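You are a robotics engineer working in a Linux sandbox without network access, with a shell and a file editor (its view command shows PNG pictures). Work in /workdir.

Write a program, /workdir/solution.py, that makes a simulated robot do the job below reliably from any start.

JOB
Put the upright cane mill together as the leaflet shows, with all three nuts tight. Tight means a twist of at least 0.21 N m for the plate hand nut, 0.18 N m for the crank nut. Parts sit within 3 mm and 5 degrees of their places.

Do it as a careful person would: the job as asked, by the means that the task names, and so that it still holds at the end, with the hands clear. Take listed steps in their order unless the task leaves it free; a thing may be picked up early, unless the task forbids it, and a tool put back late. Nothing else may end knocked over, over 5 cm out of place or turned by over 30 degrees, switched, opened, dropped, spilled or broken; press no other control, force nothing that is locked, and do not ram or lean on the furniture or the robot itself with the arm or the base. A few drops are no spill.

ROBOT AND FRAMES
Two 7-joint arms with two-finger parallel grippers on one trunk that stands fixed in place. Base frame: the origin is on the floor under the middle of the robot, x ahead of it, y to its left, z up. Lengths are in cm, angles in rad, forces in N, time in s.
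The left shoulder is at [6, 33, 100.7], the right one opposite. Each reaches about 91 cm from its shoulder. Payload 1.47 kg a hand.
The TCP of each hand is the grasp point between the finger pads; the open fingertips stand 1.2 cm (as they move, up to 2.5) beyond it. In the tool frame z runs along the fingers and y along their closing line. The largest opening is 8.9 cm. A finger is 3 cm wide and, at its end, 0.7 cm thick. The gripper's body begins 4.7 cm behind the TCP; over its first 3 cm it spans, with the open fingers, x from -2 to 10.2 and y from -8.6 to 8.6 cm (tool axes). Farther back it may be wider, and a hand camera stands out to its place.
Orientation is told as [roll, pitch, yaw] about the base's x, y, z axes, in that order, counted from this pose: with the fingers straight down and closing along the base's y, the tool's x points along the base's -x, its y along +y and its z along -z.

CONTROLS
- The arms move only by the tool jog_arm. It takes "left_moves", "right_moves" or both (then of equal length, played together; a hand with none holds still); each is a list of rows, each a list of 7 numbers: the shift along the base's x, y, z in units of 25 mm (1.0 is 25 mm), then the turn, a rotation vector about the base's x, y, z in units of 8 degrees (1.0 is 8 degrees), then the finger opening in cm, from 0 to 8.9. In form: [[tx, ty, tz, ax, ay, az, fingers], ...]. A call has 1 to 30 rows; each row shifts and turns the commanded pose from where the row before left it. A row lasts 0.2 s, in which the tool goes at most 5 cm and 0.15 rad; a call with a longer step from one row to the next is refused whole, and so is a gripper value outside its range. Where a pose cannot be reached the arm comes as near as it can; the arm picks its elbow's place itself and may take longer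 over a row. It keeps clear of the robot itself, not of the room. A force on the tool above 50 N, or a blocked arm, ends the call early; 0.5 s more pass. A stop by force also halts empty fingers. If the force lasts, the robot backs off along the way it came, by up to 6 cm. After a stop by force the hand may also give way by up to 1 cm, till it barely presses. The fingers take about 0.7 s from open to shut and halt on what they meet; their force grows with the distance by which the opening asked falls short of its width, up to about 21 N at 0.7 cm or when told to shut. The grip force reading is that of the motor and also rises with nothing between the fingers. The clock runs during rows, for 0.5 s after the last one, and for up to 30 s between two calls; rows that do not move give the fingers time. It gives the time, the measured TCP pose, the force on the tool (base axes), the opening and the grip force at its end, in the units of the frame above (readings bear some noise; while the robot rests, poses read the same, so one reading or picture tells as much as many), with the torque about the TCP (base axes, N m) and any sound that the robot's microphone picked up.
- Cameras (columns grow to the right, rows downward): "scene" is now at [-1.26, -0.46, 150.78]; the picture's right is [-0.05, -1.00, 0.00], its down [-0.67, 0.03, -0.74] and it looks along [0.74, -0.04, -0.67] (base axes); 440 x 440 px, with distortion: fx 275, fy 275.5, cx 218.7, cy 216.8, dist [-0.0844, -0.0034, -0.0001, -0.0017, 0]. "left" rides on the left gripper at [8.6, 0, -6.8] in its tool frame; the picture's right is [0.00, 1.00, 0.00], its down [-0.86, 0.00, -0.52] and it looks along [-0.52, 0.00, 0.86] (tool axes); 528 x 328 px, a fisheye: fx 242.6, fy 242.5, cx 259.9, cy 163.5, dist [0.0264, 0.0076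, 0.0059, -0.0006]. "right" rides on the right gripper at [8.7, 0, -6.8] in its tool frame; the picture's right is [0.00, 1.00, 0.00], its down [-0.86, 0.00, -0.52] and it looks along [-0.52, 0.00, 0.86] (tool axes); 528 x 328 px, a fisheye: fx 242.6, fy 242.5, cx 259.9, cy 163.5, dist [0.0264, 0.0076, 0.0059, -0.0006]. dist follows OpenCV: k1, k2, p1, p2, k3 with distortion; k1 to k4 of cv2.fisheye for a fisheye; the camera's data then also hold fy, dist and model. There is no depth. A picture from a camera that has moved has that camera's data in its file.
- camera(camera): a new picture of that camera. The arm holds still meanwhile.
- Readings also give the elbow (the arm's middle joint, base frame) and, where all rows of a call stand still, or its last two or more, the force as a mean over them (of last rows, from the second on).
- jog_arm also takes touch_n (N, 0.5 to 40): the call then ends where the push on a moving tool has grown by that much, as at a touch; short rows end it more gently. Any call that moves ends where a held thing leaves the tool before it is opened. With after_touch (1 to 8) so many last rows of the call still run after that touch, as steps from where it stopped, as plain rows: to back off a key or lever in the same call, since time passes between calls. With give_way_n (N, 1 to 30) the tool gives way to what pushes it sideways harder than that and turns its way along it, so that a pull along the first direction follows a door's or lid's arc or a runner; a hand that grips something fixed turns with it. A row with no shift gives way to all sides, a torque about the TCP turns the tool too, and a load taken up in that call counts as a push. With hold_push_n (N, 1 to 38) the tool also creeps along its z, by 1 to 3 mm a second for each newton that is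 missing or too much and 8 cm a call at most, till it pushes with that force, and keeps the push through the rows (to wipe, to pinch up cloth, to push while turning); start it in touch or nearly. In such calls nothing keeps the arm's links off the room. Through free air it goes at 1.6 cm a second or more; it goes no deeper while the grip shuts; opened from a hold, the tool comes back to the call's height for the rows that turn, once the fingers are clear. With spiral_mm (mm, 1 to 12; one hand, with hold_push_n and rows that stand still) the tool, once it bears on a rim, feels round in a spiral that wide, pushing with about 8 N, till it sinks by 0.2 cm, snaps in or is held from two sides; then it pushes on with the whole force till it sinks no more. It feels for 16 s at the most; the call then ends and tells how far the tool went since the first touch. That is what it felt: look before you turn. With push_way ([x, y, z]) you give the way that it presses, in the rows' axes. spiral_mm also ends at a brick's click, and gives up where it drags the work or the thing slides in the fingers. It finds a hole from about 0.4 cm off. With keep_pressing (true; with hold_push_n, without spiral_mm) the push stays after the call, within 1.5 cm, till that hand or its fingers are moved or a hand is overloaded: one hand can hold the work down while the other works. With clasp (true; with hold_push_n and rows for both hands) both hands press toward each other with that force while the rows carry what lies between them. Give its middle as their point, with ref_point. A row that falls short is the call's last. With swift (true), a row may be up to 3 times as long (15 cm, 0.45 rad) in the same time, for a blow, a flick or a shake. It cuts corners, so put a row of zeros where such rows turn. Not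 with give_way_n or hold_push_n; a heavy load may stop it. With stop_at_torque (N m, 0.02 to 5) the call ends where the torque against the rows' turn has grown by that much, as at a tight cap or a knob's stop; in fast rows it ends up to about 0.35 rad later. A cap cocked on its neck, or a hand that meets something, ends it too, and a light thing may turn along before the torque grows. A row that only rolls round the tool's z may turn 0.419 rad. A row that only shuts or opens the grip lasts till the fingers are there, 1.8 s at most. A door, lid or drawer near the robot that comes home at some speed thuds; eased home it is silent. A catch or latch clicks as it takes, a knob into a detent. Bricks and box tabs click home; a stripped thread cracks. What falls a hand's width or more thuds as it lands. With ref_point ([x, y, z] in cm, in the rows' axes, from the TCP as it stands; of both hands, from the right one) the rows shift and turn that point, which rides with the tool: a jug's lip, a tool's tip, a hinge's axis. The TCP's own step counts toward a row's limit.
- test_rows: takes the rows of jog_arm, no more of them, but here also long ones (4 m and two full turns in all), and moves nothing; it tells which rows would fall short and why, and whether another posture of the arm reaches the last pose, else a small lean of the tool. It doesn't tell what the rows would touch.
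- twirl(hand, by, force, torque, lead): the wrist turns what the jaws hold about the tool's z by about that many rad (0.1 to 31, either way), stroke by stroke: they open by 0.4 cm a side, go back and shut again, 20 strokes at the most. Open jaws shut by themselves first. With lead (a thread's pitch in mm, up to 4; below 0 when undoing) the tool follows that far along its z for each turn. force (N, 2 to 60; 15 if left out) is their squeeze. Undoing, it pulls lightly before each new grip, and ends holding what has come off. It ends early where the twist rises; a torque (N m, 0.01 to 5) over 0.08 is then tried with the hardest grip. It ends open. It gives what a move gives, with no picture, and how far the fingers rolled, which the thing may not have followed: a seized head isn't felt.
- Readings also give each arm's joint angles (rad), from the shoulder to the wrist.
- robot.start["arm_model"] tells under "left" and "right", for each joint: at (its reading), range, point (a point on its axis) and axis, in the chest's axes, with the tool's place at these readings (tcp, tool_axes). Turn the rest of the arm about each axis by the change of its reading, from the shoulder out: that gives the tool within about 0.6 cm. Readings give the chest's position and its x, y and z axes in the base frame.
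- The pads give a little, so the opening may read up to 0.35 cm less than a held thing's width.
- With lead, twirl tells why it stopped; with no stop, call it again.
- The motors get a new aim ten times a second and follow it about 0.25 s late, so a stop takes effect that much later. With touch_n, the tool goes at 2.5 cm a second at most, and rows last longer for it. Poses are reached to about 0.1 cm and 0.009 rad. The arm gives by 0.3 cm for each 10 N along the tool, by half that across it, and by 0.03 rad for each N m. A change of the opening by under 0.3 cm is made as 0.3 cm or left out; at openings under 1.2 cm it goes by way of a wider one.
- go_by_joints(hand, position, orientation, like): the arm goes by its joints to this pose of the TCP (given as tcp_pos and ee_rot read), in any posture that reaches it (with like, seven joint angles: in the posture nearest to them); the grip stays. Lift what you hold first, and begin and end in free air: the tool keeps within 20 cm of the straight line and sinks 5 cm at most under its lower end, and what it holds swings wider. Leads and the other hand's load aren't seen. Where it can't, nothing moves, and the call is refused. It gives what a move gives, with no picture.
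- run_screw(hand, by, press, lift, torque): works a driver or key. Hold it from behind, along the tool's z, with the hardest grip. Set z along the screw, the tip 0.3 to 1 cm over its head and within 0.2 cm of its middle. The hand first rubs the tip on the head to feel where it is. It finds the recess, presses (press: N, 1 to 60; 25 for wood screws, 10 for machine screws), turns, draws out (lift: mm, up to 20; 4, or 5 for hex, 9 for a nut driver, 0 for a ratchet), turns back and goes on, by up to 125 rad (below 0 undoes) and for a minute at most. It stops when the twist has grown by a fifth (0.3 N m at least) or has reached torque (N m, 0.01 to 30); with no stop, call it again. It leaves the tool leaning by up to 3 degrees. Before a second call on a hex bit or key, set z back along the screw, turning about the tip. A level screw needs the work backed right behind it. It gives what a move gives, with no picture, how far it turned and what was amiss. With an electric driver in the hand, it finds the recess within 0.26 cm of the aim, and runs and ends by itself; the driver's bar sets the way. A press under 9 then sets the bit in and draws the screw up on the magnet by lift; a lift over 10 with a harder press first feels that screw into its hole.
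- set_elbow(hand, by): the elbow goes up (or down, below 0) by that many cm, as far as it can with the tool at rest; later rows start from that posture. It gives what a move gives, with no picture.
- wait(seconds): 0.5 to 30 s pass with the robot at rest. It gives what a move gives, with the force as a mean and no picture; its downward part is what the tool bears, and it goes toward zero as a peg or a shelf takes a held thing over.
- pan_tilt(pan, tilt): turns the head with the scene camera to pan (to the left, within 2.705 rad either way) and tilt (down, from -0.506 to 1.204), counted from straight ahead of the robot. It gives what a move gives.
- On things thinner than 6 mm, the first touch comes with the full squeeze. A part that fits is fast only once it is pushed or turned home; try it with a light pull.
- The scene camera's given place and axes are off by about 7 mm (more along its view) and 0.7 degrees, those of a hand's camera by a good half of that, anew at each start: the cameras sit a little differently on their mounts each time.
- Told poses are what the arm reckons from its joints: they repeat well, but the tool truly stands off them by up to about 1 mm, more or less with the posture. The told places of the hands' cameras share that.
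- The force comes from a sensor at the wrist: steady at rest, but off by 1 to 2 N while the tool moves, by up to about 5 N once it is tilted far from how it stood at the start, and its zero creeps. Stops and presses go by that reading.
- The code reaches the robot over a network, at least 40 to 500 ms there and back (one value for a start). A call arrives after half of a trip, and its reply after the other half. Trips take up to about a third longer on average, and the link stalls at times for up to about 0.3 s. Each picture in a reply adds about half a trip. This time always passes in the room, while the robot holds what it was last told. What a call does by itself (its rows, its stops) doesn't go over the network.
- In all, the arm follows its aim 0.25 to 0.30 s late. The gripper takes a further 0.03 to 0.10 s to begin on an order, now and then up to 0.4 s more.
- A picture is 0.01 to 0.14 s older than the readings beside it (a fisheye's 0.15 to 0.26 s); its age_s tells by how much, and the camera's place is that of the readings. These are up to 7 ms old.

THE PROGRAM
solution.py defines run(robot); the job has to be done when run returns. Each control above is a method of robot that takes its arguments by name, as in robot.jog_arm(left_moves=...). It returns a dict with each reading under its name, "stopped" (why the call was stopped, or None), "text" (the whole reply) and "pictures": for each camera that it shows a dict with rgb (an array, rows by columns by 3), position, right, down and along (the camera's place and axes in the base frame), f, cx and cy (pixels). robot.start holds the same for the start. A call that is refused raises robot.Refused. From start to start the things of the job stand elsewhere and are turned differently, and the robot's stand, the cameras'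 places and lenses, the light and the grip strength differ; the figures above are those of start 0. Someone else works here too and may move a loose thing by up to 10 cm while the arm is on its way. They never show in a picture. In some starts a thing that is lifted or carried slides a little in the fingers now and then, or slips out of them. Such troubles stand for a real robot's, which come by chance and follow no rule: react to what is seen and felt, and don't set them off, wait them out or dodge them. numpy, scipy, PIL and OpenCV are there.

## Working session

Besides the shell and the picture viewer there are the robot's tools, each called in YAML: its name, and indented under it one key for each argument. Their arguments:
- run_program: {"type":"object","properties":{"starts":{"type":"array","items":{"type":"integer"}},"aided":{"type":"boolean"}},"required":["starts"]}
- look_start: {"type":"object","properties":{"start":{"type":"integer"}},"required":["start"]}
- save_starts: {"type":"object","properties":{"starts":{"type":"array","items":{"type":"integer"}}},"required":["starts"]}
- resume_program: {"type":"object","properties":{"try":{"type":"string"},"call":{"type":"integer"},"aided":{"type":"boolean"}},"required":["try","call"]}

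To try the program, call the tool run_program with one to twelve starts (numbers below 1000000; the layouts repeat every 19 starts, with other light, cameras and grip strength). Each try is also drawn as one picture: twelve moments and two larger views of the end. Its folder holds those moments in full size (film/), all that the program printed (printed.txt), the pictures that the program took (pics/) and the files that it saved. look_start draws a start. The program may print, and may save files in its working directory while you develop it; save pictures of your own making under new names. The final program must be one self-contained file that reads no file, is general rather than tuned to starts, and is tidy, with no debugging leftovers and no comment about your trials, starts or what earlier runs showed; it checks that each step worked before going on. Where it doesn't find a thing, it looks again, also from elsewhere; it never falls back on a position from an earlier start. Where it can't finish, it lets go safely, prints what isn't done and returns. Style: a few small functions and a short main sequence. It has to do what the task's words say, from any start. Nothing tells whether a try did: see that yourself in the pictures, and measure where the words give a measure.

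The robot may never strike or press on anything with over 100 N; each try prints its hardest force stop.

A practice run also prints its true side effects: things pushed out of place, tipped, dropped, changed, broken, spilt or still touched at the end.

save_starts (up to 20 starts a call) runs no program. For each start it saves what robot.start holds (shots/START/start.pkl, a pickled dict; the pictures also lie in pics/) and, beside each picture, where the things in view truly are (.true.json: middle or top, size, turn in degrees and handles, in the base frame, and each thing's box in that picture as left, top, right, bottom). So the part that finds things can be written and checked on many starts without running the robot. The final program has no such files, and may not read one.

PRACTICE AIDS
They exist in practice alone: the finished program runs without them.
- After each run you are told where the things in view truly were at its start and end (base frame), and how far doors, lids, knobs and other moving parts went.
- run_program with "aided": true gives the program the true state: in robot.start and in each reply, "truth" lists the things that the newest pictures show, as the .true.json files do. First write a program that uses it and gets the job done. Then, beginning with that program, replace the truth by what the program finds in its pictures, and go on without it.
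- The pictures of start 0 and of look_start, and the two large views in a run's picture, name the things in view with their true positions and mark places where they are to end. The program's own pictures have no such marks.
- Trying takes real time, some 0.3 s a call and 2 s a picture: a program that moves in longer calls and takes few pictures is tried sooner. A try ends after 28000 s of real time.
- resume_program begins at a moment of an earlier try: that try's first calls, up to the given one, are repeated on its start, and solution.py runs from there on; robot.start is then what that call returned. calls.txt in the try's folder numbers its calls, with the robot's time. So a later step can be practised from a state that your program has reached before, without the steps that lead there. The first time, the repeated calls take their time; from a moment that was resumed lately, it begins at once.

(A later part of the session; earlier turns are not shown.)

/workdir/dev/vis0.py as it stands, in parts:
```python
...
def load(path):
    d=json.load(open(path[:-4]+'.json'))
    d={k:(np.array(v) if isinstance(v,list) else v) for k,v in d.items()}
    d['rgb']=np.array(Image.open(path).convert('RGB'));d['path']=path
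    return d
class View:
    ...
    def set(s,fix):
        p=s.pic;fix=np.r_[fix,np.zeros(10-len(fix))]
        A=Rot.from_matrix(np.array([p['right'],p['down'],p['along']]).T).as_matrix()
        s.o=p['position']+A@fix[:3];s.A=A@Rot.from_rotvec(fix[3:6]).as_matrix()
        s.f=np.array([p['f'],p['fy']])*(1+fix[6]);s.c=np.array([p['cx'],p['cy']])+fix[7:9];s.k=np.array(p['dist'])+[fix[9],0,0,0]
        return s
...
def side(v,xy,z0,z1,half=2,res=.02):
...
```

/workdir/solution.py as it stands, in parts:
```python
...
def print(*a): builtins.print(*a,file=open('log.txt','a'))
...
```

```bash
cd /workdir
mkdir -p src && cat > src/1_head.py <<'E'
"""Assemble the upright cane mill in the leaflet's order.

Lengths are in cm and angles in degrees. A place is [x, y, z, yaw] in the base frame.
"""
import itertools
from collections import namedtuple

import cv2
import numpy as np
from scipy.ndimage import maximum_filter
from scipy.optimize import least_squares
from scipy.spatial.transform import Rotation

# The mill, counted from the mouth of the driving roller's socket; x points away from the spout.
SOCKETS = np.array([[0, 0, 0], [-3.214, 3.83, 0], [-3.214, -3.83, 0]])
STUDS = np.array([[-0.6, 7.82, 0], [-0.6, -7.82, 0]])
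GUIDE_SOCKET = np.array([-3.9, 0, 0])
RIB = np.array([-3.3, 0, 0])
BASE_HEIGHT, STUD_TOP, PLATE_TOP = 3.4, 10.6, 9.0

Ring = namedtuple("Ring", "name height radius bore")
BUSH = Ring("bush", 2.2, 1.32, 0.5)
SLEEVE = Ring("spacer sleeve", 8.0, 1.1, 0.445)
HAND_NUT = Ring("hand nut", 1.9, 1.52, 0.41)
CRANK_NUT = Ring("crank nut", 1.7, 1.33, 0.31)

UP = np.array([0.0, 0.0, 1.0])
FINGERTIP = np.array([0.0, 0.0, 2.45])
WIDE = 8.9


class Trouble(Exception):
    """A step did not work."""


def turn(degrees, axis="z"):
    return Rotation.from_euler(axis, degrees, degrees=True).as_matrix()


def attitude(heading, tilt):
    """Tool axes with the camera on the side of the heading and the fingers leaning that way."""
    return turn(heading + 180) @ turn(tilt, "y") @ np.diag([-1.0, 1.0, -1.0])


def on(place, offset):
    """Points given in a thing's own axes, in the base frame."""
    return place[:3] + np.asarray(offset, float) @ turn(place[3]).T


def bearing(vector):
    return np.degrees(np.arctan2(vector[1], vector[0]))


def wrap(angle, period=360):
    return (angle + period / 2) % period - period / 2


def apart(a, b):
    return np.hypot(a[0] - b[0], a[1] - b[1])


E
cat > src/2_vision.py <<'E'
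# ---------------------------------------------------------------- seeing

class View:
    """A hand camera's picture; mount is the camera's shift and turn from its told pose."""

    def __init__(self, picture, mount):
        told = Rotation.from_matrix(np.column_stack([picture[k] for k in ("right", "down", "along")]))
        self.picture = picture
        self.eye = picture["position"] + told.apply(mount[:3])
        self.axes = (told * Rotation.from_rotvec(mount[3:])).as_matrix()

    def pixel(self, points):
        p = self.picture
        q = (np.asarray(points, float) - self.eye) @ self.axes
        off = np.hypot(q[..., 0], q[..., 1]) + 1e-12
        angle = np.arctan2(off, q[..., 2])
        bent = angle * np.polyval([*p["dist"][::-1], 1], angle ** 2)
        return q[..., :2] * (bent / off)[..., None] * [p["f"], p["fy"]] + [p["cx"], p["cy"]]

    def colour(self, points):
        uv = self.pixel(points).astype(np.float32)
        grid = uv if uv.ndim == 3 else uv.reshape(1, -1, 2)
        rgb = cv2.remap(self.picture["rgb"].astype(np.float32), grid, None, cv2.INTER_CUBIC)
        return np.clip(rgb, 0, 255).reshape(*uv.shape[:-1], 3)

    def at_height(self, point, z):
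        """Where the line of sight through a point meets a level."""
        ray = point[:3] - self.eye
        return self.eye + ray * (z - self.eye[2]) / ray[2]


def circle(radius, centres=((0, 0, 0),), hole=True, count=48):
    """An outline: edge points and, for each, the way to its brighter side."""
    angles = np.arange(count) * 2 * np.pi / count
    out = np.column_stack([np.cos(angles), np.sin(angles), 0 * angles])
    return np.hstack([[c + radius * out, out if hole else -out] for c in centres])


def polygon(corners, hole=False):
    """The outline of a polygon whose corners run anticlockwise."""
    corners = np.array([[*c, 0] for c in corners], float)
    edges = []
    for a, b in zip(corners, np.roll(corners, -1, 0)):
        length = np.linalg.norm(b - a)
        inward = np.cross(UP, b - a) / length
        edges += [(a + s * (b - a), -inward if hole else inward) for s in np.linspace(0.2, 0.8, 4 + int(3 * length))]
    return np.array(edges).transpose(1, 0, 2)


Fit = namedtuple("Fit", "place swell quality")


def edge_offsets(view, points, normals, reach, any_edge):
    """How far along each normal the edge lies, and whether there is a clear one."""
    steps = np.arange(-reach, reach + 0.01, 0.02)
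    light = (view.colour(points[:, None] + normals[:, None] * steps[:, None]) / 255) ** 2
    slope = cv2.GaussianBlur(np.diff(light, axis=1), (9, 1), 2)
    slope = np.linalg.norm(slope, axis=2) if any_edge else slope[..., 0]
    peak = slope.max(1)
    weight = np.clip(slope - 0.6 * peak[:, None], 0, None)
    offsets = weight @ (steps[:-1] + 0.01) / (weight.sum(1) + 1e-12)
    clear = (peak > 0.12 * np.percentile(peak, 75)) & (peak > 0.012 * light[..., 0].max(1) + 1e-4)
    return offsets, clear & (abs(offsets) < 0.85 * reach)


def fit(view, outline, place, reach=0.35, any_edge=False):
    """Slide and turn a level outline onto the edges in the picture."""
    place, swell = np.array([*place, 0.0][:4], float), 0.0
    for span in (reach, min(reach, 0.28), min(reach, 0.22)):
        arms, normals = outline @ turn(place[3]).T
        offsets, clear = edge_offsets(view, place[:3] + arms + swell * normals, normals, span, any_edge)
        model = np.column_stack([normals[:, :2], np.cross(arms, normals)[:, 2], np.ones(len(arms))])
        weight = clear * 1.0
        for scale in (0.3, 0.15, 0.08, 0.05, 0.04, 0.04):
            step = np.linalg.lstsq(model * weight[:, None], offsets * weight, rcond=1e-3)[0]
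            miss = offsets - model @ step
            weight = clear / (1 + (miss / scale) ** 2)
        place += [step[0], step[1], 0, np.degrees(step[2])]
        swell += step[3]
    return Fit(place, swell, np.mean(clear & (abs(miss) < 0.06)))


def level_grid(centre, half, pitch=0.1):
    steps = np.arange(-half, half, pitch)
    return np.stack(np.meshgrid(steps, steps, [0.0], indexing="ij"), -1)[:, :, 0] + centre[:3]


def spots(image, grid, core, rim, least):
    """Points of a grid where the image is lower than all round at the distance rim; best first."""
    smooth = cv2.GaussianBlur(image, (0, 0), 1.2)
    around = [np.roll(smooth, np.rint(10 * p[:2]).astype(int), (0, 1)) for p in circle(rim, count=12)[0]]
    score = np.sort(around, axis=0)[1] - cv2.GaussianBlur(image, (0, 0), 4 * core)
    peaks = (score == maximum_filter(score, 15)) & (score > least)
    return grid[peaks][np.argsort(-score[peaks])]


def holes(view, centre, half, core, rim):
    grid = level_grid(centre, half)
    return spots(np.log(view.colour(grid)[..., 0] + 15), grid, core, rim, 0.25)[:60]


def is_red(rgb):
    return (rgb[..., 0] > 1.25 * rgb[..., 1]) & (rgb[..., 0] - rgb[..., 1] > 2 * (rgb[..., 1] - rgb[..., 2]))


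def is_table(rgb):
    return (rgb[..., 1] > 1.15 * rgb[..., 0] + 4) & (rgb[..., 2] > rgb[..., 0]) & (rgb[..., 1] > 45)


def colour_round(view, centre, radius):
    return np.median(view.colour(centre[:3] + circle(radius)[0]), axis=0)


def ring_at(view, point, table):
    """The kind and top centre of the bush, nut or sleeve whose bore is seen at a point."""
    bore = fit(view, circle(0.42), view.at_height(point, table + 2))
    rim = fit(view, circle(1.42), bore.place, any_edge=True)
    if bore.quality < 0.7 or rim.quality < 0.55 or apart(bore.place, rim.place) > 0.2 or abs(rim.swell) > 0.2:
        return None
    red, green, blue = colour_round(view, bore.place, 0.95)
    ratio = (0.42 + bore.swell) / (1.42 + rim.swell)
    if green < 0.6 * red or green > 1.25 * red or not 0.13 < ratio < 0.48:
        return None
    if red > 165 or blue < 0.55 * red:
        kind = BUSH if ratio > 0.28 else CRANK_NUT
        if rim.quality < 0.72 and blue > 0.8 * red:
            return None
    else:
        kind = SLEEVE if ratio > 0.315 else HAND_NUT
    return kind, view.at_height(bore.place, table + kind.height)


def find_rings(view, centre, half, table):
    found = (ring_at(view, p, table) for p in holes(view, view.at_height(centre, table + 2), half, 0.4, 0.95))
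    return [ring for ring in found if ring]


def find_casting(view, z, base):
    """The base or the top plate, by its three sockets; their spacing tells its height."""
    found = holes(view, np.array([*view.eye[:2], z]), 32, 0.9, 1.45)
    found = [fit(view, circle(0.95), p, 0.5) for p in found if is_red(colour_round(view, p, 1.45))]
    found = [complex(*f.place[:2]) for f in found if f.quality > 0.6 and abs(f.swell) < 0.25]
    pattern = SOCKETS[:, 0] + 1j * SOCKETS[:, 1]
    for trio in itertools.permutations(found, 3):
        scale, origin = np.polyfit(pattern, trio, 1)
        if not 0.75 < abs(scale) < 1.3 or abs(scale * pattern + origin - trio).max() > 0.2:
            continue
        rear = view.eye + (np.array([origin.real, origin.imag, z]) - view.eye) / abs(scale)
        place = np.array([*rear, np.degrees(np.angle(scale))])
        corners = view.colour(on(place, [[-5, 8, 0], [-5, -8, 0], [-6.3, 3, 0], [-6.3, -3, 0]]))
        if (is_red(corners).sum() >= 3) == base:
            return place
    return None


def fit_casting(view, place, reach=0.5):
    return fit(view, circle(0.95, SOCKETS), place, reach)


GUIDE_TOP = polygon([(-0.65, -0.65), (0.4, -0.65), (0.85, 0), (0.4, 0.65), (-0.65, 0.65)])


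def steel_tops(view, z, outline, core, rim):
    """Places of bright steel faces with a given outline at a given height."""
    grid = level_grid(np.array([*view.eye[:2], z]), 25)
    pale = np.log(view.colour(grid).min(2) + 15)
    found = [fit(view, outline, p) for p in spots(-pale, grid, core, rim, 0.15)[:12]]
    return [f.place for f in found if f.quality > 0.6 and abs(f.swell) < 0.12]


E
cat > src/3_hand.py <<'E'
# ---------------------------------------------------------------- moving

class Hand:
    """One arm, steered by a point that rides with the tool: the fingertips or a held part's foot."""

    def __init__(self, robot, name):
        self.robot, self.name = robot, name
        self.side = 1 if name == "left" else -1
        self.reply = robot.start
        self.mount = np.zeros(6)
        self.rider = FINGERTIP
        self.opening = WIDE
        self.heading, self.tilt = 0.0, 0.0
        self.aim = self.pose()

    def read(self, key):
        return np.array(self.reply[f"{self.name}_{key}"], float)

    def pose(self):
        return self.read("tcp_pos"), Rotation.from_euler("xyz", self.read("ee_rot")).as_matrix() @ attitude(180, 0)

    def point(self):
        tcp, axes = self.pose()
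        return tcp + axes @ self.rider

    def steer_by(self, point):
        tcp, axes = self.pose()
        self.rider = (point[:3] - tcp) @ axes

    def jog(self, rows, **options):
        """Play rows and keep track of the commanded pose; tells why they were cut short, if so."""
        for first in range(0, len(rows), 30):
            chunk = [[float(v) for v in row] for row in rows[first:first + 30]]
            self.reply = self.robot.jog_arm(**{f"{self.name}_moves": chunk}, **options)
            if self.reply["stopped"]:
                break
        (aim, aim_axes), (tcp, axes) = self.aim, self.pose()
        twist = Rotation.from_matrix(axes @ aim_axes.T).as_rotvec()
        lost = self.reply["stopped"] or "hold_push_n" in options or np.linalg.norm(tcp - aim) > 0.4
        share = 1.0 if lost else 0.15
        self.aim = aim + share * (tcp - aim), Rotation.from_rotvec(share * twist).as_matrix() @ aim_axes
        return self.reply["stopped"]

    def still(self, count=1):
        return [[0, 0, 0, 0, 0, 0, self.opening]] * count

    def move(self, point=None, heading=None, tilt=None, step=3.0, swing=7.0, **options):
        """Take the steered point straight to a place while the tool turns about it."""
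        tcp, axes = self.aim
        start = np.array([*(tcp + axes @ self.rider), self.heading, self.tilt])
        goal = np.array([*(start if point is None else point)[:3], self.heading if heading is None else heading,
                         self.tilt if tilt is None else tilt])
        way = goal - start
        count = int(max(np.linalg.norm(way[:3]) / step, np.linalg.norm(way[3:]) / swing)) + 1
        rows = []
        for stage in np.linspace(start, goal, count + 1)[1:]:
            next_axes = attitude(*stage[3:])
            next_tcp = stage[:3] - next_axes @ self.rider
            twist = Rotation.from_matrix(next_axes @ axes.T).as_rotvec(degrees=True)
            rows.append([*(next_tcp - tcp) / 2.5, *twist / 8, self.opening])
            tcp, axes = next_tcp, next_axes
        self.aim, self.heading, self.tilt = (tcp, axes), goal[3], goal[4]
        stopped = self.jog(rows + self.still(2), **options)
        if stopped:
            middle = (start[3] + goal[3]) / 2
            self.heading = middle + wrap(bearing(self.aim[1][:, 1]) + 90 - middle)
            self.tilt = np.degrees(np.arcsin(self.aim[1][2, 0]))
        return stopped

    def go(self, point=None, heading=None, tilt=None, **options):
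        """A move through free air."""
        if self.move(point, heading, tilt, **options):
            raise Trouble(f"the {self.name} hand was stopped: {self.reply['stopped']}")
        if point is not None and np.linalg.norm(self.point() - point[:3]) > 0.8:
            raise Trouble(f"the {self.name} hand fell short of its aim")

    def rise(self, z, **options):
        tcp, axes = self.aim
        point = tcp + axes @ self.rider
        if point[2] < z:
            self.go([*point[:2], z], **options)

    def grip(self, opening):
        self.opening = opening
        self.jog(self.still(3))
        return float(self.read("width"))

    def look(self):
        return View(self.robot.camera(camera=self.name)["pictures"][self.name], self.mount)

    def unfold(self):
        """Go by the joints to the parking place, with the wrist in the middle of its range."""
        self.heading, self.tilt = 0.0, 31.0
        position = [50.0, 28.0 * self.side, 102.0]
        self.reply = self.robot.go_by_joints(hand=self.name, position=position, like=[0, 0.2, 0, 2, 0, 0.5, 0],
                                             orientation=[0.0, float(np.radians(self.tilt)), np.pi])
        self.aim = np.array(position), attitude(self.heading, self.tilt)
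        self.grip(WIDE)

    def park(self):
        self.rise(97)
        self.go([52, 28 * self.side, 100], 0, 31)


def calibrate(hand, base):
    """Find how the camera sits on the hand, and where the base is, from views all round it."""
    sights = []
    for x, y, heading, tilt in [(-5, 0, 0, 45), (-3, 10, 0, 20), (-3, -7, 0, 20), (-7, 0, 50, 20), (-9, 0, -10, 5),
                                (-3, 3, -70, 20), (-5, 4, -120, 10), (-7, 0, -160, -25)]:
        hand.go(on(base, [x, y * hand.side, STUD_TOP + 3]), heading * hand.side, tilt)
        view = hand.look()
        seen = find_casting(view, base[2], True)
        for socket in SOCKETS if seen is not None else []:
            hole = fit(view, circle(0.94), on(seen, socket))
            if hole.quality > 0.8:
                sights.append((view.picture, socket, view.pixel(hole.place[:3])))
    hand.go(on(base, [-12, 8 * hand.side, 18]), 0, 20)

    def misses(guess):
        seen = [View(picture, guess[4:]).pixel(on(guess[:4], socket)) - pixel for picture, socket, pixel in sights]
        return np.concatenate([*seen, guess[4:7] * 0.4, guess[7:] * 25])

    best = least_squares(misses, [*base, *hand.mount], loss="soft_l1", f_scale=0.4, x_scale="jac")
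    if len(sights) < 15 or np.std(best.fun) > 0.8:
        raise Trouble(f"the {hand.name} camera could not be calibrated on the base")
    hand.mount, hand.base = best.x[4:], best.x[:4]
    log("calibrated", hand.name, len(sights), np.std(best.fun), best.x.round(5).tolist())


E
cat > dev/devtail.py <<'E'

# ---- dev only
np.set_printoptions(precision=2, suppress=True, linewidth=200)
def log(*a):
    with open('log.txt','a') as f: print(*a,file=f)
class Spy:
    def __init__(s,robot): s.r=robot;s.start=robot.start;s.Refused=robot.Refused;s.n=0;s.truth=None
    def __getattr__(s,name):
        fn=getattr(s.r,name)
        def call(**k):
            r=fn(**k);s.n+=1
            if 'truth' in r: s.truth=r['truth']
            h=k.get('hand') or k.get('camera') or ('left' if 'left_moves' in k else 'right')
            if name=='camera': log(f'  #{s.n} camera {h}');return r
            if name=='test_rows': log(r['text']);return r
            o={a:b for a,b in k.items() if not a.endswith('_moves') and a not in('hand','like','position','orientation','push_way')}
            extra=[l for l in r['text'].split('\n') if not l.startswith(('t:','left_','right_','chest','head','left joints','right joints','truth'))]
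            f=lambda v:' '.join(map(str,v))
            log(f"  #{s.n} {name[:3]} {h[0]} t{r['t']} [{f(r[h+'_tcp_pos'])}] [{f(r[h+'_ee_rot'])}] F[{f(r[h+'_contact_force'])}] T[{f(r[h+'_ft_torque'])}] w{r[h+'_width']} g{r[h+'_grip_force']}",o or '',*extra)
            return r
        return call
def truth(robot,name,near=None):
    t=robot.truth;t=t['things'] if isinstance(t,dict) else (t or [])
    for x in t:
        if name in x['name'] and (near is None or apart(x['centre'],near)<2.5): log('TRUTH',x['name'],x['centre'],x['yaw'],x['tilt'],x['foot_top_z'])
E
cat > dev/exp.py <<'E'
def feel(hand,mouth,depth):
    hand.go(mouth+UP*.4,step=1.)
    log('aimerr',hand.point()-mouth)
    hand.move(mouth-UP*(depth+.1),step=.1,touch_n=3)
    log('stop at',hand.point()-mouth)
    if hand.point()[2]>mouth[2]-depth+.25:
        hand.jog(hand.still(3),hold_push_n=8,spiral_mm=3,push_way=[0,0,-1])
        log('spiral at',hand.point()-mouth)
def run(robot):
    robot=Spy(robot)
    L,R=Hand(robot,'left'),Hand(robot,'right')
    R.unfold();L.unfold()
    R.go([55,-5,98])
    base=find_casting(R.look(),77,True);log(base)
    calibrate(R,base);R.park();calibrate(L,R.base);L.park()
    table=R.base[2]-BASE_HEIGHT
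    for sock in SOCKETS:
        R.rider=FINGERTIP;R.opening=WIDE;R.go([52,-22,98],0,31)
        rings=find_rings(R.look(),np.array([65,-28,76.]),25,table)
        log([(k.name,p.round(1).tolist()) for k,p in rings])
        sl=[p for k,p in rings if k is SLEEVE]+[R.base]
        top=max((p for k,p in rings if k is BUSH),key=lambda p:min(apart(p,s) for s in sl))
        R.opening=4.2;R.go(top+UP*8,0,10);R.go(top+UP*1.5)
        k,top=ring_at(R.look(),top,table);log(k.name,top);truth(robot,'bush',top)
        R.go(top-UP*.58,step=.5);R.grip(0);R.steer_by(top-UP*2.2);log('rider',R.rider);R.rider[1]=0
        log('inhand',fit(R.look(),circle(.5),R.point()+UP*2.2).place[:3]-R.point())
        mouth=on(R.base,sock)
        R.rise(80.5);R.go(on(R.base,[-11,sock[1],3]));R.go(mouth+UP*2)
        v=R.look();log('inhand',fit(v,circle(.5),R.point()+UP*2.2).place[:3]-R.point(),'hole',fit(v,circle(.94),mouth).place[:3]-mouth)
        feel(R,mouth,1.2)
        R.grip(3.6);R.rider=FINGERTIP;R.rise(82);R.look();truth(robot,'bush',mouth);R.rise(92)
    R.park()
    table=L.base[2]-BASE_HEIGHT
    L.go([66,25,98],0,31);v=L.look()
    gears=sorted(steel_tops(v,table+8.8,circle(2.2,hole=False),2.5,3.2),key=lambda p:-p[1]);guides=steel_tops(v,table+8.5,GUIDE_TOP,.7,1.5);log(gears,guides)
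    for place,outline,hold,foot,seat,depth,hd,nm in [(np.array([71,14.2,82.5,0]),GUIDE_TOP,6.3,.7,GUIDE_SOCKET,1.4,0,'guide'),(gears[0],circle(2.2,hole=False),9.6,.3,SOCKETS[0]+UP,1.8,0,'driving'),(gears[1],circle(2.2,hole=False),9.6,.3,SOCKETS[2]+UP,1.8,-12.86,'side'),(gears[2],circle(2.2,hole=False),9.6,.3,SOCKETS[1]+UP,1.8,-12.86,'side')]:
        L.opening=3.;L.go([*place[:2],93],0,20);L.go([*place[:2],table+hold+4.5])
        f=fit(L.look(),outline,place);log(f);xy=f.place[:2]
        L.go([*xy,table+hold],step=.7);L.grip(0);L.steer_by(np.array([*xy,table+foot]));log('rider',L.rider);L.rider[1]=0;L.look()
        L.rise(table+3,step=.4);L.rise(table+11);L.go([58,8,table+11],hd)
        R.go([58,-4,table+12],90,70) if False else None
        mouth=on(L.base,seat);L.go([58,mouth[1],table+11]);L.go([*mouth[:2],table+11+(1 if nm=='side' else 0)]) if nm!='side' else (L.go([58,mouth[1],mouth[2]+1]),L.go(mouth+UP))
        L.look();truth(robot,nm,mouth)
        feel(L,mouth,depth)
        L.grip(3);L.rider=FINGERTIP;L.rise(94);L.look();truth(robot,nm,mouth)
E
cat > build.sh <<'E'
#!/bin/sh
cd /workdir; cat src/*.py dev/devtail.py dev/exp.py > solution.py; python3 -m py_compile solution.py
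E
chmod +x build.sh; ./build.sh; cat > dev/off.py <<'E'
import sys,glob,json,re
sys.path.insert(0,'/workdir/dev')
exec(''.join(open(f).read() for f in sorted(glob.glob('/workdir/src/*.py'))))
from vis0 import load,save
np.set_printoptions(precision=2,suppress=True,linewidth=200)
log=print
E
cat > dev/t2.py <<'E'
exec(open('/workdir/dev/off.py').read())
for s in (0,8,10,13,16,18):
    for f in sorted(glob.glob(f'runs/006_start{s}/pics/*_right.png'))[1:]:
        v=View(load(f),np.zeros(6))
        r=find_rings(v,np.array([68,-30,76.]),25,74)
        print(s,[sum(k is K for k,p in r) for K in (BUSH,CRANK_NUT,HAND_NUT,SLEEVE)],find_casting(v,77,True),end=' ')
    v=View(load(sorted(glob.glob(f'runs/006_start{s}/pics/*_left.png'))[1]),np.zeros(6))
    print(find_casting(v,75,False),len(steel_tops(v,82.8,circle(2.2,hole=False),2.5,3.2)),steel_tops(v,82.5,GUIDE_TOP,.7,1.5))
E
python3 dev/t2.py
```

```text
0 [6, 1, 2, 2] [70.42 -2.57 76.62 -0.01] 0 [5, 1, 1, 2] None [62.77 27.   74.47 -2.23] 3 [array([71.  , 14.05, 82.5 , -0.7 ])]
8 [6, 1, 2, 2] [70.97 -3.11 76.34  0.32] 8 [5, 1, 2, 2] None [63.23 25.4  74.98 10.13] 3 [array([71.48, 14.16, 82.5 , -1.05]), array([63.48, 11.76, 82.5 ,  1.79])]
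10 [6, 1, 1, 2] [70.42 -3.04 77.    0.24] 10 [5, 1, 2, 2] None [ 59.74  25.75  74.94 -11.93] 3 [array([70.7 , 14.05, 82.5 , -2.29])]
13 [6, 1, 2, 2] [71.46 -2.9  76.88 -0.36] 13 [5, 1, 0, 1] None [62.32 24.56 75.06 -7.16] 3 [array([70.96, 14.08, 82.5 , -2.26])]
16 [6, 1, 2, 2] [69.92 -3.25 77.61 -0.37] 16 [5, 1, 2, 2] None [59.16 27.44 74.19 19.7 ] 1 [array([69.9 , 14.65, 82.5 ,  1.7 ])]
18 [6, 1, 1, 2] [70.94 -2.5  77.3  -0.29] 18 [4, 1, 2, 2] None [62.32 22.75 75.65 -5.37] 1 [array([71.23, 13.67, 82.5 , -2.63])]
```

run_program:
  starts: [11]
  aided: true

```text
start 11: the program ran to its end; ended at 340 s after 174 calls; force stops 0; side effects: none; picture: runs/007_start11/film.png
truly, at the start (base frame, cm): brass bush middle [60.9, -17.6, 75.1], turned -67.0 degrees; brass bush middle [55.4, -23.2, 75.1], turned -120.0 degrees; brass bush middle [55.3, -36.0, 75.1], turned -100.0 degrees; brass bush middle [60.2, -22.4, 75.1], turned -84.0 degrees; brass bush middle [55.8, -30.7, 75.1], turned -114.0 degrees; brass bush middle [61.2, -35.7, 75.1], turned -112.0 degrees; driving roller middle [71.0, 37.5, 81.7], turned -90.0 degrees; side roller middle [71.0, 29.0, 79.9], turned -90.0 degrees; side roller middle [71.0, 20.5, 79.9], turned -90.0 degrees; cane guide middle [71.1, 14.2, 78.6], turned -90.0 degrees; spacer sleeve middle [53.4, -42.5, 78.0], turned -83.0 degrees; spacer sleeve middle [72.3, -37.5, 78.0], turned -70.0 degrees; mill top plate middle [57.0, 20.3, 75.5], turned -84.0 degrees; mill crank middle [82.4, -16.7, 76.7], turned -65.0 degrees; plate hand nut middle [66.8, -21.5, 74.9], turned -69.0 degrees; plate hand nut middle [74.0, -31.7, 74.9], turned -96.0 degrees
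truly, at the end (base frame, cm): brass bush middle [55.3, -36.0, 75.1], turned -100.0 degrees; brass bush middle [55.8, -30.7, 75.1], turned -114.0 degrees; brass bush middle [61.2, -35.7, 75.1], turned -112.0 degrees; driving roller middle [70.6, -3.0, 83.8], turned -91.0 degrees; side roller middle [67.4, -6.8, 82.0], turned -104.0 degrees; side roller middle [67.5, 0.9, 82.0], turned -102.0 degrees; cane guide middle [66.8, -3.0, 79.7], turned -90.0 degrees; spacer sleeve middle [53.4, -42.5, 78.0], turned -83.0 degrees; spacer sleeve middle [72.3, -37.5, 78.0], turned -70.0 degrees; mill top plate middle [57.0, 20.3, 75.5], turned -84.0 degrees; mill crank middle [82.4, -16.7, 76.7], turned -65.0 degrees; plate hand nut middle [66.8, -21.5, 74.9], turned -69.0 degrees; plate hand nut middle [74.0, -31.7, 74.9], turned -96.0 degrees; crank nut middle [82.1, -37.5, 74.9], turned -75.0 degrees; leaflet middle [100.5, 10.2, 87.3], turned -83.0 degrees
```

```bash
cd /workdir; grep -v "^  #" runs/007_start11/log.txt | cut -c1-220; grep "touch_n\|spiral" runs/007_start11/log.txt | grep "#" | cut -c1-420
```

```text
[70.99 -2.76 77.48  0.09]
calibrated right 24 0.09150764279652486 [70.68221, -3.02775, 77.43088, -0.00751, 0.00264, 0.2514, 0.02731, -0.00098, 0.00652, 0.00247]
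calibrated left 24 0.15752649868640914 [70.66248, -2.95476, 77.33067, -0.1235, 0.0073, -0.08024, 0.06386, -0.0004, -0.00299, 0.00011]
[('bush', [61.3, -35.7, 76.2]), ('bush', [61.0, -17.6, 76.2]), ('bush', [55.4, -36.0, 76.2]), ('bush', [60.3, -22.4, 76.2]), ('bush', [55.6, -23.2, 76.2]), ('bush', [55.9, -30.7, 76.2]), ('spacer sleeve', [53.5, -42.5, 8
bush [ 55.45 -23.28  76.23]
TRUTH brass bush [55.4, -23.2, 75.1] -120.0 0 [74.0, 76.2]
rider [-0.31 -0.01  4.05]
inhand [ 0.01 -0.05  2.2 ]
inhand [-0.02 -0.03  2.2 ] hole [-0.05 -0.02  0.  ]
aimerr [0.06 0.02 0.41]
stop at [ 0.    0.05 -0.06]
spiral at [-0.03  0.05 -1.23]
TRUTH brass bush [70.6, -3.0, 77.3] -120.0 0 [76.2, 78.4]
[('bush', [61.1, -17.6, 76.2]), ('bush', [60.3, -22.4, 76.2]), ('bush', [55.9, -30.7, 76.2]), ('bush', [61.4, -35.7, 76.2]), ('bush', [55.4, -36.0, 76.2]), ('spacer sleeve', [53.5, -42.5, 82.0]), ('hand nut', [74.2, -31.
bush [ 60.24 -22.46  76.23]
TRUTH brass bush [60.2, -22.4, 75.1] -84.0 0 [74.0, 76.2]
rider [-0.34 -0.04  3.99]
inhand [-0.04 -0.03  2.2 ]
inhand [-0.03 -0.06  2.2 ] hole [-0.01 -0.02  0.  ]
aimerr [-0.02 -0.    0.38]
stop at [ 0.02  0.02 -1.21]
TRUTH brass bush [67.4, 0.8, 77.3] -84.0 0 [76.2, 78.4]
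[('bush', [61.1, -17.6, 76.2]), ('bush', [61.4, -35.7, 76.2]), ('spacer sleeve', [53.5, -42.5, 82.0]), ('bush', [55.4, -36.0, 76.2]), ('bush', [55.9, -30.7, 76.2]), ('spacer sleeve', [72.5, -37.5, 82.0]), ('hand nut', [7
bush [ 60.97 -17.66  76.23]
TRUTH brass bush [60.9, -17.6, 75.1] -67.0 0 [74.0, 76.2]
rider [-0.27 -0.02  4.04]
inhand [ 0.03 -0.04  2.2 ]
inhand [-0.03 -0.01  2.2 ] hole [-0.04 -0.    0.  ]
aimerr [ 0.01 -0.03  0.38]
stop at [-0.   -0.03 -0.08]
spiral at [-0.01 -0.   -1.23]
TRUTH brass bush [67.4, -6.9, 77.3] -72.0 0 [76.2, 78.4]
[array([71.09, 37.59, 82.73,  0.  ]), array([71.07, 29.07, 82.73,  0.  ]), array([71.05, 20.55, 82.73,  0.  ])] [array([70.99, 14.29, 82.43,  2.09]), array([70.58,  0.16, 82.43, -1.63]), array([ 89.31,  15.71,  82.43, -1
Fit(place=array([70.95, 14.22, 82.5 , -1.07]), swell=np.float64(0.015190865705026185), quality=np.float64(0.9696969696969697))
rider [-1.89 -0.05  7.78]
TRUTH cane guide [66.8, -3.0, 88.9] -90.0 0 [85.0, 92.8]
aimerr [-0.07 -0.01  0.36]
stop at [-0.03  0.01 -1.54]
TRUTH cane guide [66.8, -3.0, 79.7] -90.0 0 [75.8, 83.6]
Fit(place=array([70.95, 37.56, 82.73,  0.  ]), swell=np.float64(0.045541266193399384), quality=np.float64(0.5416666666666666))
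rider [-3.15  0.   11.24]
TRUTH driving roller [70.6, -3.0, 92.4] -90.0 1 [85.0, 99.9]
aimerr [-0.02 -0.09  0.39]
stop at [-0.02 -0.08 -1.93]
TRUTH driving roller [70.6, -3.1, 83.8] -90.0 0 [76.4, 91.2]
Fit(place=array([70.94, 29.06, 82.73,  0.  ]), swell=np.float64(0.037040933176587756), quality=np.float64(0.6041666666666666))
rider [-3.18 -0.05 11.28]
TRUTH side roller [67.5, -6.8, 85.0] -103.0 0 [79.4, 90.5]
aimerr [-0.1   0.03  0.4 ]
stop at [-0.02  0.08 -1.92]
TRUTH side roller [67.4, -6.8, 82.0] -104.0 0 [76.4, 87.5]
Fit(place=array([70.95, 20.54, 82.73,  0.  ]), swell=np.float64(0.04469703788156081), quality=np.float64(0.6458333333333334))
rider [-3.19  0.02 11.2 ]
TRUTH side roller [67.5, 0.8, 85.0] -103.0 0 [79.4, 90.5]
aimerr [-0.   -0.03  0.44]
stop at [ 0.03  0.07 -1.99]
TRUTH side roller [67.5, 0.9, 82.0] -102.0 0 [76.4, 87.5]
  #58 jog r t114.0 [70.28 -2.98 81.41] [0.0 0.176 -3.142] F[-0.8 0.3 -0.2] T[-0.03 0.0 -0.03] w2.69 g23.1 {'touch_n': 3} stopped in row 8 (right hand): the force on the tool changed by as much as was asked; the commanded pose now lies on the row's line, as far along as the tool got
  #59 jog r t117.4 [70.23 -2.98 80.24] [-0.001 0.181 3.129] F[-0.1 0.3 0.4] T[-0.07 -0.01 -0.03] w2.69 g23.0 {'hold_push_n': 8, 'spiral_mm': 3} the right tool went since the first touch: [-0.09, -0.01, -1.16] stopped in row 3 (right hand): it sank and bears again, or is held from two sides; the commanded pose is now the measured one
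  #77 jog r t150.2 [67.13 0.81 80.21] [-0.002 0.174 3.142] F[-0.4 0.5 2.2] T[-0.04 0.04 -0.01] w2.69 g22.8 {'touch_n': 3}
  #95 jog r t180.2 [67.03 -6.88 81.38] [0.002 0.174 3.142] F[-0.3 0.4 0.2] T[-0.05 0.05 -0.02] w2.57 g23.3 {'touch_n': 3} stopped in row 7 (right hand): the force on the tool changed by as much as was asked; the commanded pose now lies on the row's line, as far along as the tool got
  #96 jog r t183.4 [66.98 -6.87 80.22] [-0.004 0.185 3.131] F[-0.3 0.1 1.3] T[-0.04 0.01 -0.03] w2.57 g22.8 {'hold_push_n': 8, 'spiral_mm': 3} the right tool went since the first touch: [-0.06, -0.02, -1.13] stopped in row 3 (right hand): it sank and bears again, or is held from two sides; the commanded pose is now the measured one
  #118 jog l t225.9 [65.85 -2.93 83.75] [0.0 0.348 3.138] F[0.2 0.2 0.2] T[-0.04 0.04 -0.01] w1.28 g23.0 {'touch_n': 3}
  #135 jog l t263.2 [69.76 -3.01 88.04] [0.002 0.349 -3.14] F[0.1 0.3 -2.5] T[-0.05 0.03 -0.02] w1.0 g22.5 {'touch_n': 3}
  #153 jog l t299.6 [66.59 -6.54 88.1] [-0.003 0.347 2.918] F[0.1 0.2 -2.5] T[-0.03 0.02 -0.01] w1.0 g23.0 {'touch_n': 3}
  #171 jog l t335.2 [66.67 1.13 87.96] [0.0 0.349 2.922] F[0.2 0.0 -2.3] T[0.0 0.04 -0.01] w1.0 g23.1 {'touch_n': 3}
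```

```bash
cd /workdir
cat >> dev/devtail.py <<'E'
CAL={11:{'right':[70.68221, -3.02775, 77.43088, -0.00751, 0.00264, 0.2514, 0.02731, -0.00098, 0.00652, 0.00247],'left':[70.66248, -2.95476, 77.33067, -0.1235, 0.0073, -0.08024, 0.06386, -0.0004, -0.00299, 0.00011]}}
def restore(robot,start):
    hs=[]
    for n in('left','right'):
        h=Hand(robot,n);c=np.array(CAL[start][n]);h.base,h.mount=c[:4],c[4:]
        h.heading=wrap(bearing(h.aim[1][:,1])+90);h.tilt=np.degrees(np.arcsin(h.aim[1][2,0]));h.opening=0 if h.read('grip_force')>10 else min(8.9,float(h.read('width')));hs.append(h)
    return hs
E
cat > dev/exp.py <<'E'
def feel(hand,mouth,depth):
    hand.go(mouth+UP*.4,step=1.)
    log('aimerr',hand.point()-mouth)
    for i in range(3):
        hand.move([*hand.point()[:2],mouth[2]-depth-.1] if i else mouth-UP*(depth+.1),step=.1,touch_n=3)
        log('stop at',hand.point()-mouth)
        if hand.point()[2]<mouth[2]-depth+.25: break
        hand.jog(hand.still(3),hold_push_n=8,spiral_mm=3,push_way=[0,0,-1])
        log('spiral at',hand.point()-mouth)
        if hand.point()[2]<mouth[2]-depth+.25: break
def take(robot,R,kind,table,deep,tilt,heading=0):
    R.rider=FINGERTIP;R.rise(95);R.opening=WIDE;R.go([52,-22,98],0,31)
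    rings=find_rings(R.look(),np.array([65,-28,76.]),25,table)
    top=min((p for k,p in rings if k is kind),key=lambda p:p[0])
    R.opening=2*kind.radius+1.4;R.go(top+UP*8,heading,tilt);R.go(top+UP*1.5)
    k,top=ring_at(R.look(),top,table);log(k.name,top)
    R.go(top-UP*deep,step=.5);R.grip(0);R.steer_by(top-UP*kind.height);log('rider',R.rider);R.rider[1]=0
def run(robot):
    robot=Spy(robot)
    L,R=restore(robot,11)
    L.park()
    table=R.base[2]-BASE_HEIGHT
    for stud in STUDS:
        take(robot,R,SLEEVE,table,2.,20)
        mouth=on(R.base,stud+UP*STUD_TOP)
        R.rise(84);R.go(on(R.base,[-12,stud[1],9]),20);R.go(mouth+[-4,0,1]);R.go(mouth+UP)
        v=R.look();log('inhand',fit(v,circle(.445),R.point()+UP*8).place[:3]-R.point())
        feel(R,mouth,STUD_TOP)
        R.grip(3.2);R.rider=FINGERTIP;R.rise(90);R.look();truth(robot,'sleeve',mouth)
    R.park()
    table=L.base[2]-BASE_HEIGHT
    L.grip(WIDE);pl=find_casting(L.look(),table+1,False);log(pl);pl[2]=table+1
    L.go(on(pl,RIB+UP*15),pl[3]-90,20);L.go(on(pl,RIB+UP*5))
    f=fit_casting(L.look(),pl);log(f);pl=f.place;truth(robot,'top plate')
    L.grip(3);L.go(on(pl,RIB+UP*3),pl[3]-90);L.go(on(pl,RIB+UP*.75),step=.5);L.grip(0);L.steer_by(pl[:3]-UP);L.look()
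    L.rise(80,step=1);L.look();truth(robot,'top plate');mouth=on(L.base,UP*STUD_TOP)
    L.go([58,-3,82],-90);L.go([58,-3,92.2]);L.go([*mouth[:2],92.2]);L.go(mouth+UP*.6,step=.5)
    log(fit_casting(L.look(),[*(L.point()+UP),0]),L.point());truth(robot,'top plate')
    feel(L,mouth,2.6)
    L.grip(2.5);L.rider=FINGERTIP;L.rise(93);L.look();truth(robot,'top plate');L.park()
    table=R.base[2]-BASE_HEIGHT
    for sock,hd in zip(SOCKETS,(0,80,80)):
        take(robot,R,BUSH,table,.58,10)
        top=13.8 if hd==0 else 10.1
        mouth=on(R.base,sock+UP*top)
        R.rise(81);R.go(on(R.base,[-12,sock[1],top+1]),hd);R.go(mouth+UP*2)
        R.look()
        feel(R,mouth,top-PLATE_TOP+1.2)
        R.grip(3.4);R.rider=FINGERTIP;R.rise(93);R.look();truth(robot,'bush',mouth)
    take(robot,R,HAND_NUT,table,.8,20)
    mouth=on(R.base,STUDS[1]+UP*STUD_TOP)
    R.rise(90);R.go(mouth+UP*2,60);R.look()
    R.go(mouth+UP*.4);R.move(mouth-UP*2,step=.1,touch_n=3);log('stop at',R.point()-mouth);R.look();truth(robot,'hand nut',mouth)
E
./build.sh
```

```text
(no output)
```

resume_program:
  try: "007_start11"
  call: 174
  aided: true

```text
start 11: the program ran to its end; ended at 701 s after 142 calls; force stops 0; side effects: cm nut1 is still touched; picture: runs/008_start11/film.png
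truly, at the start (base frame, cm): brass bush middle [60.9, -17.6, 75.1], turned -67.0 degrees; brass bush middle [55.4, -23.2, 75.1], turned -120.0 degrees; brass bush middle [55.3, -36.0, 75.1], turned -100.0 degrees; brass bush middle [60.2, -22.4, 75.1], turned -84.0 degrees; brass bush middle [55.8, -30.7, 75.1], turned -114.0 degrees; brass bush middle [61.2, -35.7, 75.1], turned -112.0 degrees; driving roller middle [71.0, 37.5, 81.7], turned -90.0 degrees; side roller middle [71.0, 29.0, 79.9], turned -90.0 degrees; side roller middle [71.0, 20.5, 79.9], turned -90.0 degrees; cane guide middle [71.1, 14.2, 78.6], turned -90.0 degrees; spacer sleeve middle [53.4, -42.5, 78.0], turned -83.0 degrees; spacer sleeve middle [72.3, -37.5, 78.0], turned -70.0 degrees; mill top plate middle [57.0, 20.3, 75.5], turned -84.0 degrees; mill crank middle [82.4, -16.7, 76.7], turned -65.0 degrees; plate hand nut middle [66.8, -21.5, 74.9], turned -69.0 degrees; plate hand nut middle [74.0, -31.7, 74.9], turned -96.0 degrees
truly, at the end (base frame, cm): brass bush middle [70.6, -3.0, 86.3], turned -101.0 degrees; brass bush middle [67.4, 0.8, 86.2], turned -28.0 degrees; brass bush middle [67.4, -6.8, 86.2], turned -28.0 degrees; driving roller middle [70.6, -3.0, 83.8], turned -94.0 degrees; side roller middle [67.4, -6.7, 82.0], turned -103.0 degrees; side roller middle [67.4, 0.8, 82.0], turned -98.0 degrees; cane guide middle [66.8, -3.0, 79.7], turned -90.0 degrees; spacer sleeve middle [70.1, 4.8, 81.4], turned -63.0 degrees; spacer sleeve middle [70.0, -10.8, 81.4], turned -44.0 degrees; mill top plate middle [68.9, -3.0, 86.9], turned -90.0 degrees; mill crank middle [82.4, -16.7, 76.7], turned -65.0 degrees; plate hand nut middle [66.8, -21.5, 74.9], turned -69.0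 degrees; plate hand nut middle [70.1, -10.8, 88.8], turned -36.0 degrees; crank nut middle [82.1, -37.5, 74.9], turned -75.0 degrees; leaflet middle [100.5, 10.2, 87.3], turned -83.0 degrees
```

```bash
cd /workdir; cat > lg.sh <<'E'
#!/bin/sh
# condensed log of a run dir
grep -E "^[^ ]|touch_n|spiral|stop|torque|sound|twi " $1/log.txt | sed -e 's/; the commanded pose.*//' -e 's/the force on the tool changed by as much as was asked/TOUCH/' -e 's/np.float64//g' -e 's/stopped in row \([0-9]*\) ([a-z]* hand):/@\1/' -e 's/the [a-z]* tool went since the first touch/went/' -e "s/'//g" | cut -c1-${2:-260}
E
chmod +x lg.sh; ./lg.sh runs/008*
```

```text
spacer sleeve [ 53.44 -42.56  82.03]
rider [-2.06  0.02  8.11]
inhand [-0.08 -0.1   8.  ]
aimerr [-0.04 -0.01  0.41]
  #16 jog r t375.9 [69.3 4.44 93.76] [-0.002 0.349 -2.796] F[-0.2 0.1 -0.8] T[0.0 -0.03 -0.03] w2.16 g23.3 {touch_n: 3}
  #17 jog r t382.8 [69.31 4.5 90.69] [-0.002 0.349 -2.796] F[-0.1 0.3 -0.8] T[-0.02 -0.02 -0.04] w2.16 g22.7 {touch_n: 3}
  #18 jog r t389.6 [69.31 4.47 87.71] [-0.002 0.349 -2.796] F[0.0 0.3 -0.8] T[-0.02 -0.01 -0.05] w2.16 g22.8 {touch_n: 3}
  #19 jog r t395.3 [69.34 4.51 85.77] [-0.002 0.349 -2.796] F[0.0 0.6 0.3] T[-0.03 -0.05 -0.05] w2.16 g23.1 {touch_n: 3} @24 TOUCH
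stop at [  0.04   0.02 -10.59]
TRUTH spacer sleeve [70.1, 4.8, 81.4] -63.0 0 [77.4, 85.4]
spacer sleeve [ 72.36 -37.56  82.03]
rider [-2.03 -0.04  8.09]
inhand [-0.08 -0.11  8.  ]
aimerr [0.04 0.   0.39]
  #37 jog r t433.0 [69.29 -11.14 93.72] [-0.004 0.352 -2.792] F[-0.3 0.0 -0.7] T[0.03 -0.03 -0.02] w2.04 g22.8 {touch_n: 3}
  #38 jog r t439.9 [69.31 -11.12 90.7] [-0.004 0.352 -2.792] F[-0.7 0.1 -0.7] T[-0.01 -0.06 -0.05] w2.04 g23.0 {touch_n: 3}
  #39 jog r t446.8 [69.3 -11.09 87.67] [-0.002 0.352 -2.792] F[-0.2 0.3 -0.7] T[-0.02 -0.03 -0.04] w2.04 g23.3 {touch_n: 3}
  #40 jog r t450.2 [69.3 -11.13 86.75] [-0.004 0.352 -2.794] F[-0.3 0.3 0.1] T[-0.02 -0.01 -0.05] w2.04 g23.3 {touch_n: 3} @13 TOUCH
stop at [ 0.04  0.05 -9.58]
  #41 jog r t467.7 [69.29 -11.14 86.64] [-0.014 0.358 -2.777] F[-14.0 -9.5 10.9] T[0.06 0.14 -0.03] w2.04 g22.8 {hold_push_n: 8, spiral_mm: 3} went: [0.0, -0.01, -0.1]
spiral at [ 0.04  0.15 -9.68]
  #42 jog r t469.1 [69.31 -11.11 86.69] [-0.007 0.349 -2.784] F[-2.4 -0.5 2.4] T[0.06 0.17 -0.03] w2.04 g22.9 {touch_n: 3} @3 TOUCH
stop at [ 0.01  0.09 -9.64]
  #43 jog r t486.5 [69.25 -11.21 86.52] [-0.028 0.384 -2.763] F[-6.9 -5.0 9.2] T[-0.06 -0.15 0.01] w2.04 g22.9 {hold_push_n: 8, spiral_mm: 3} went: [-0.07, -0.09, -0.14]
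spiral at [ 0.15  0.27 -9.77]
  #44 jog r t487.7 [69.26 -11.22 86.54] [-0.025 0.38 -2.763] F[-2.4 -0.5 1.2] T[0.06 0.0 -0.01] w2.04 g23.4 {touch_n: 3} @2 TOUCH
stop at [ 0.14  0.23 -9.76]
  #45 jog r t501.6 [69.21 -11.29 86.45] [-0.038 0.408 -2.74] F[-0.3 0.4 -0.1] T[-0.03 -0.03 -0.05] w2.04 g23.5 {hold_push_n: 8, spiral_mm: 3} went: [-0.05, -0.06, -0.08] @3 it sank and bears again, or is held from two sides
spiral at [ 0.25  0.37 -9.81]
TRUTH spacer sleeve [70.0, -10.8, 81.4] -43.0 0 [77.4, 85.4]
[58.71 20.54 74.91  6.06]
Fit(place=array([58.66, 20.57, 74.93,  5.98]), swell=(0.017647921544245933), quality=(1.0))
TRUTH mill top plate [57.0, 20.3, 75.5] -84.0 0 [74.0, 77.0]
TRUTH mill top plate [57.2, 20.3, 81.5] -84.0 0 [80.0, 83.1]
Fit(place=array([70.86, -2.98, 89.53, -0.12]), swell=(0.015428916950766269), quality=(0.6736111111111112)) [70.64 -2.95 88.53]
TRUTH mill top plate [69.2, -3.1, 90.1] -90.0 0 [88.5, 91.6]
aimerr [-0.06 -0.    0.37]
  #69 jog l t545.3 [67.36 -2.08 91.92] [-0.002 0.346 1.569] F[0.3 -0.9 -1.5] T[0.23 0.02 -0.02] w0.88 g22.5 {touch_n: 3} @8 TOUCH
stop at [ 0.01 -0.01 -0.01]
  #70 jog l t551.1 [67.07 -2.07 89.29] [-0.001 0.361 1.576] F[-0.1 -0.7 -1.9] T[0.1 0.06 -0.02] w0.88 g22.5 {hold_push_n: 8, spiral_mm: 3} went: [-0.32, 0.05, -2.62] @3 it sank and bears again, or is held from two sides
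spiral at [-0.28 -0.04 -2.63]
TRUTH mill top plate [69.0, -3.1, 86.9] -90.0 0 [85.4, 88.4]
bush [ 55.34 -36.02  76.23]
rider [-0.36 -0.02  4.07]
aimerr [-0.02  0.01  0.44]
  #88 jog r t589.2 [70.3 -3.11 92.72] [0.003 0.173 -3.138] F[0.0 0.3 -1.0] T[0.0 0.04 -0.02] w2.64 g23.0 {touch_n: 3}
  #89 jog r t596.1 [70.28 -3.04 89.73] [0.003 0.173 -3.138] F[-0.3 0.0 -0.7] T[0.01 0.02 -0.02] w2.64 g23.5 {touch_n: 3}
  #90 jog r t598.5 [70.32 -3.02 89.34] [0.003 0.175 -3.138] F[-0.3 -0.2 0.3] T[0.01 0.04 -0.03] w2.64 g22.8 {touch_n: 3} @8 TOUCH
stop at [-0.01 -0.   -5.96]
TRUTH brass bush [70.5, -3.0, 77.3] -121.0 0 [76.2, 78.4]
TRUTH brass bush [70.6, -3.0, 86.3] -101.0 0 [85.2, 87.4]
bush [ 55.79 -30.73  76.23]
rider [-0.25 -0.02  4.05]
aimerr [0.01 0.01 0.4 ]
  #107 jog r t631.2 [67.4 0.36 90.37] [0.0 0.171 -1.747] F[-0.5 -0.7 -0.2] T[-0.01 0.03 -0.02] w2.57 g23.0 {touch_n: 3} @19 TOUCH
stop at [ 0.01 -0.01 -1.19]
  #108 jog r t635.4 [67.36 0.25 89.21] [0.009 0.189 -1.744] F[-0.4 0.4 -0.2] T[0.06 0.02 -0.01] w2.57 g22.4 {hold_push_n: 8, spiral_mm: 3} went: [-0.01, -0.14, -1.14] @3 it sank and bears again, or is held from two sides
spiral at [ 0.02 -0.05 -2.34]
TRUTH brass bush [67.4, 0.8, 77.3] -81.0 0 [76.2, 78.4]
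TRUTH brass bush [67.5, 0.8, 86.3] -28.0 0 [85.2, 87.4]
bush [ 61.26 -35.76  76.23]
rider [-0.35  0.01  4.03]
aimerr [-0.    0.04  0.4 ]
  #125 jog r t671.3 [67.38 -7.19 89.23] [-0.002 0.175 -1.745] F[-0.8 -0.1 0.4] T[0.02 -0.01 -0.03] w2.57 g22.9 {touch_n: 3}
stop at [-0.03  0.02 -2.33]
TRUTH brass bush [67.3, -6.8, 77.3] -73.0 0 [76.2, 78.4]
TRUTH brass bush [67.4, -6.8, 86.2] -28.0 2 [85.1, 87.4]
hand nut [ 74.03 -31.79  75.93]
rider [-0.38  0.06  3.48]
  #141 jog r t700.6 [69.69 -11.55 91.29] [0.002 0.349 -2.096] F[-0.5 0.0 -0.5] T[0.03 -0.02 -0.04] w2.96 g22.7 {touch_n: 3} @7 TOUCH
stop at [ 0.03  0.01 -0.14]
TRUTH plate hand nut [70.1, -10.8, 88.8] -36.0 0 [87.9, 89.8]
```

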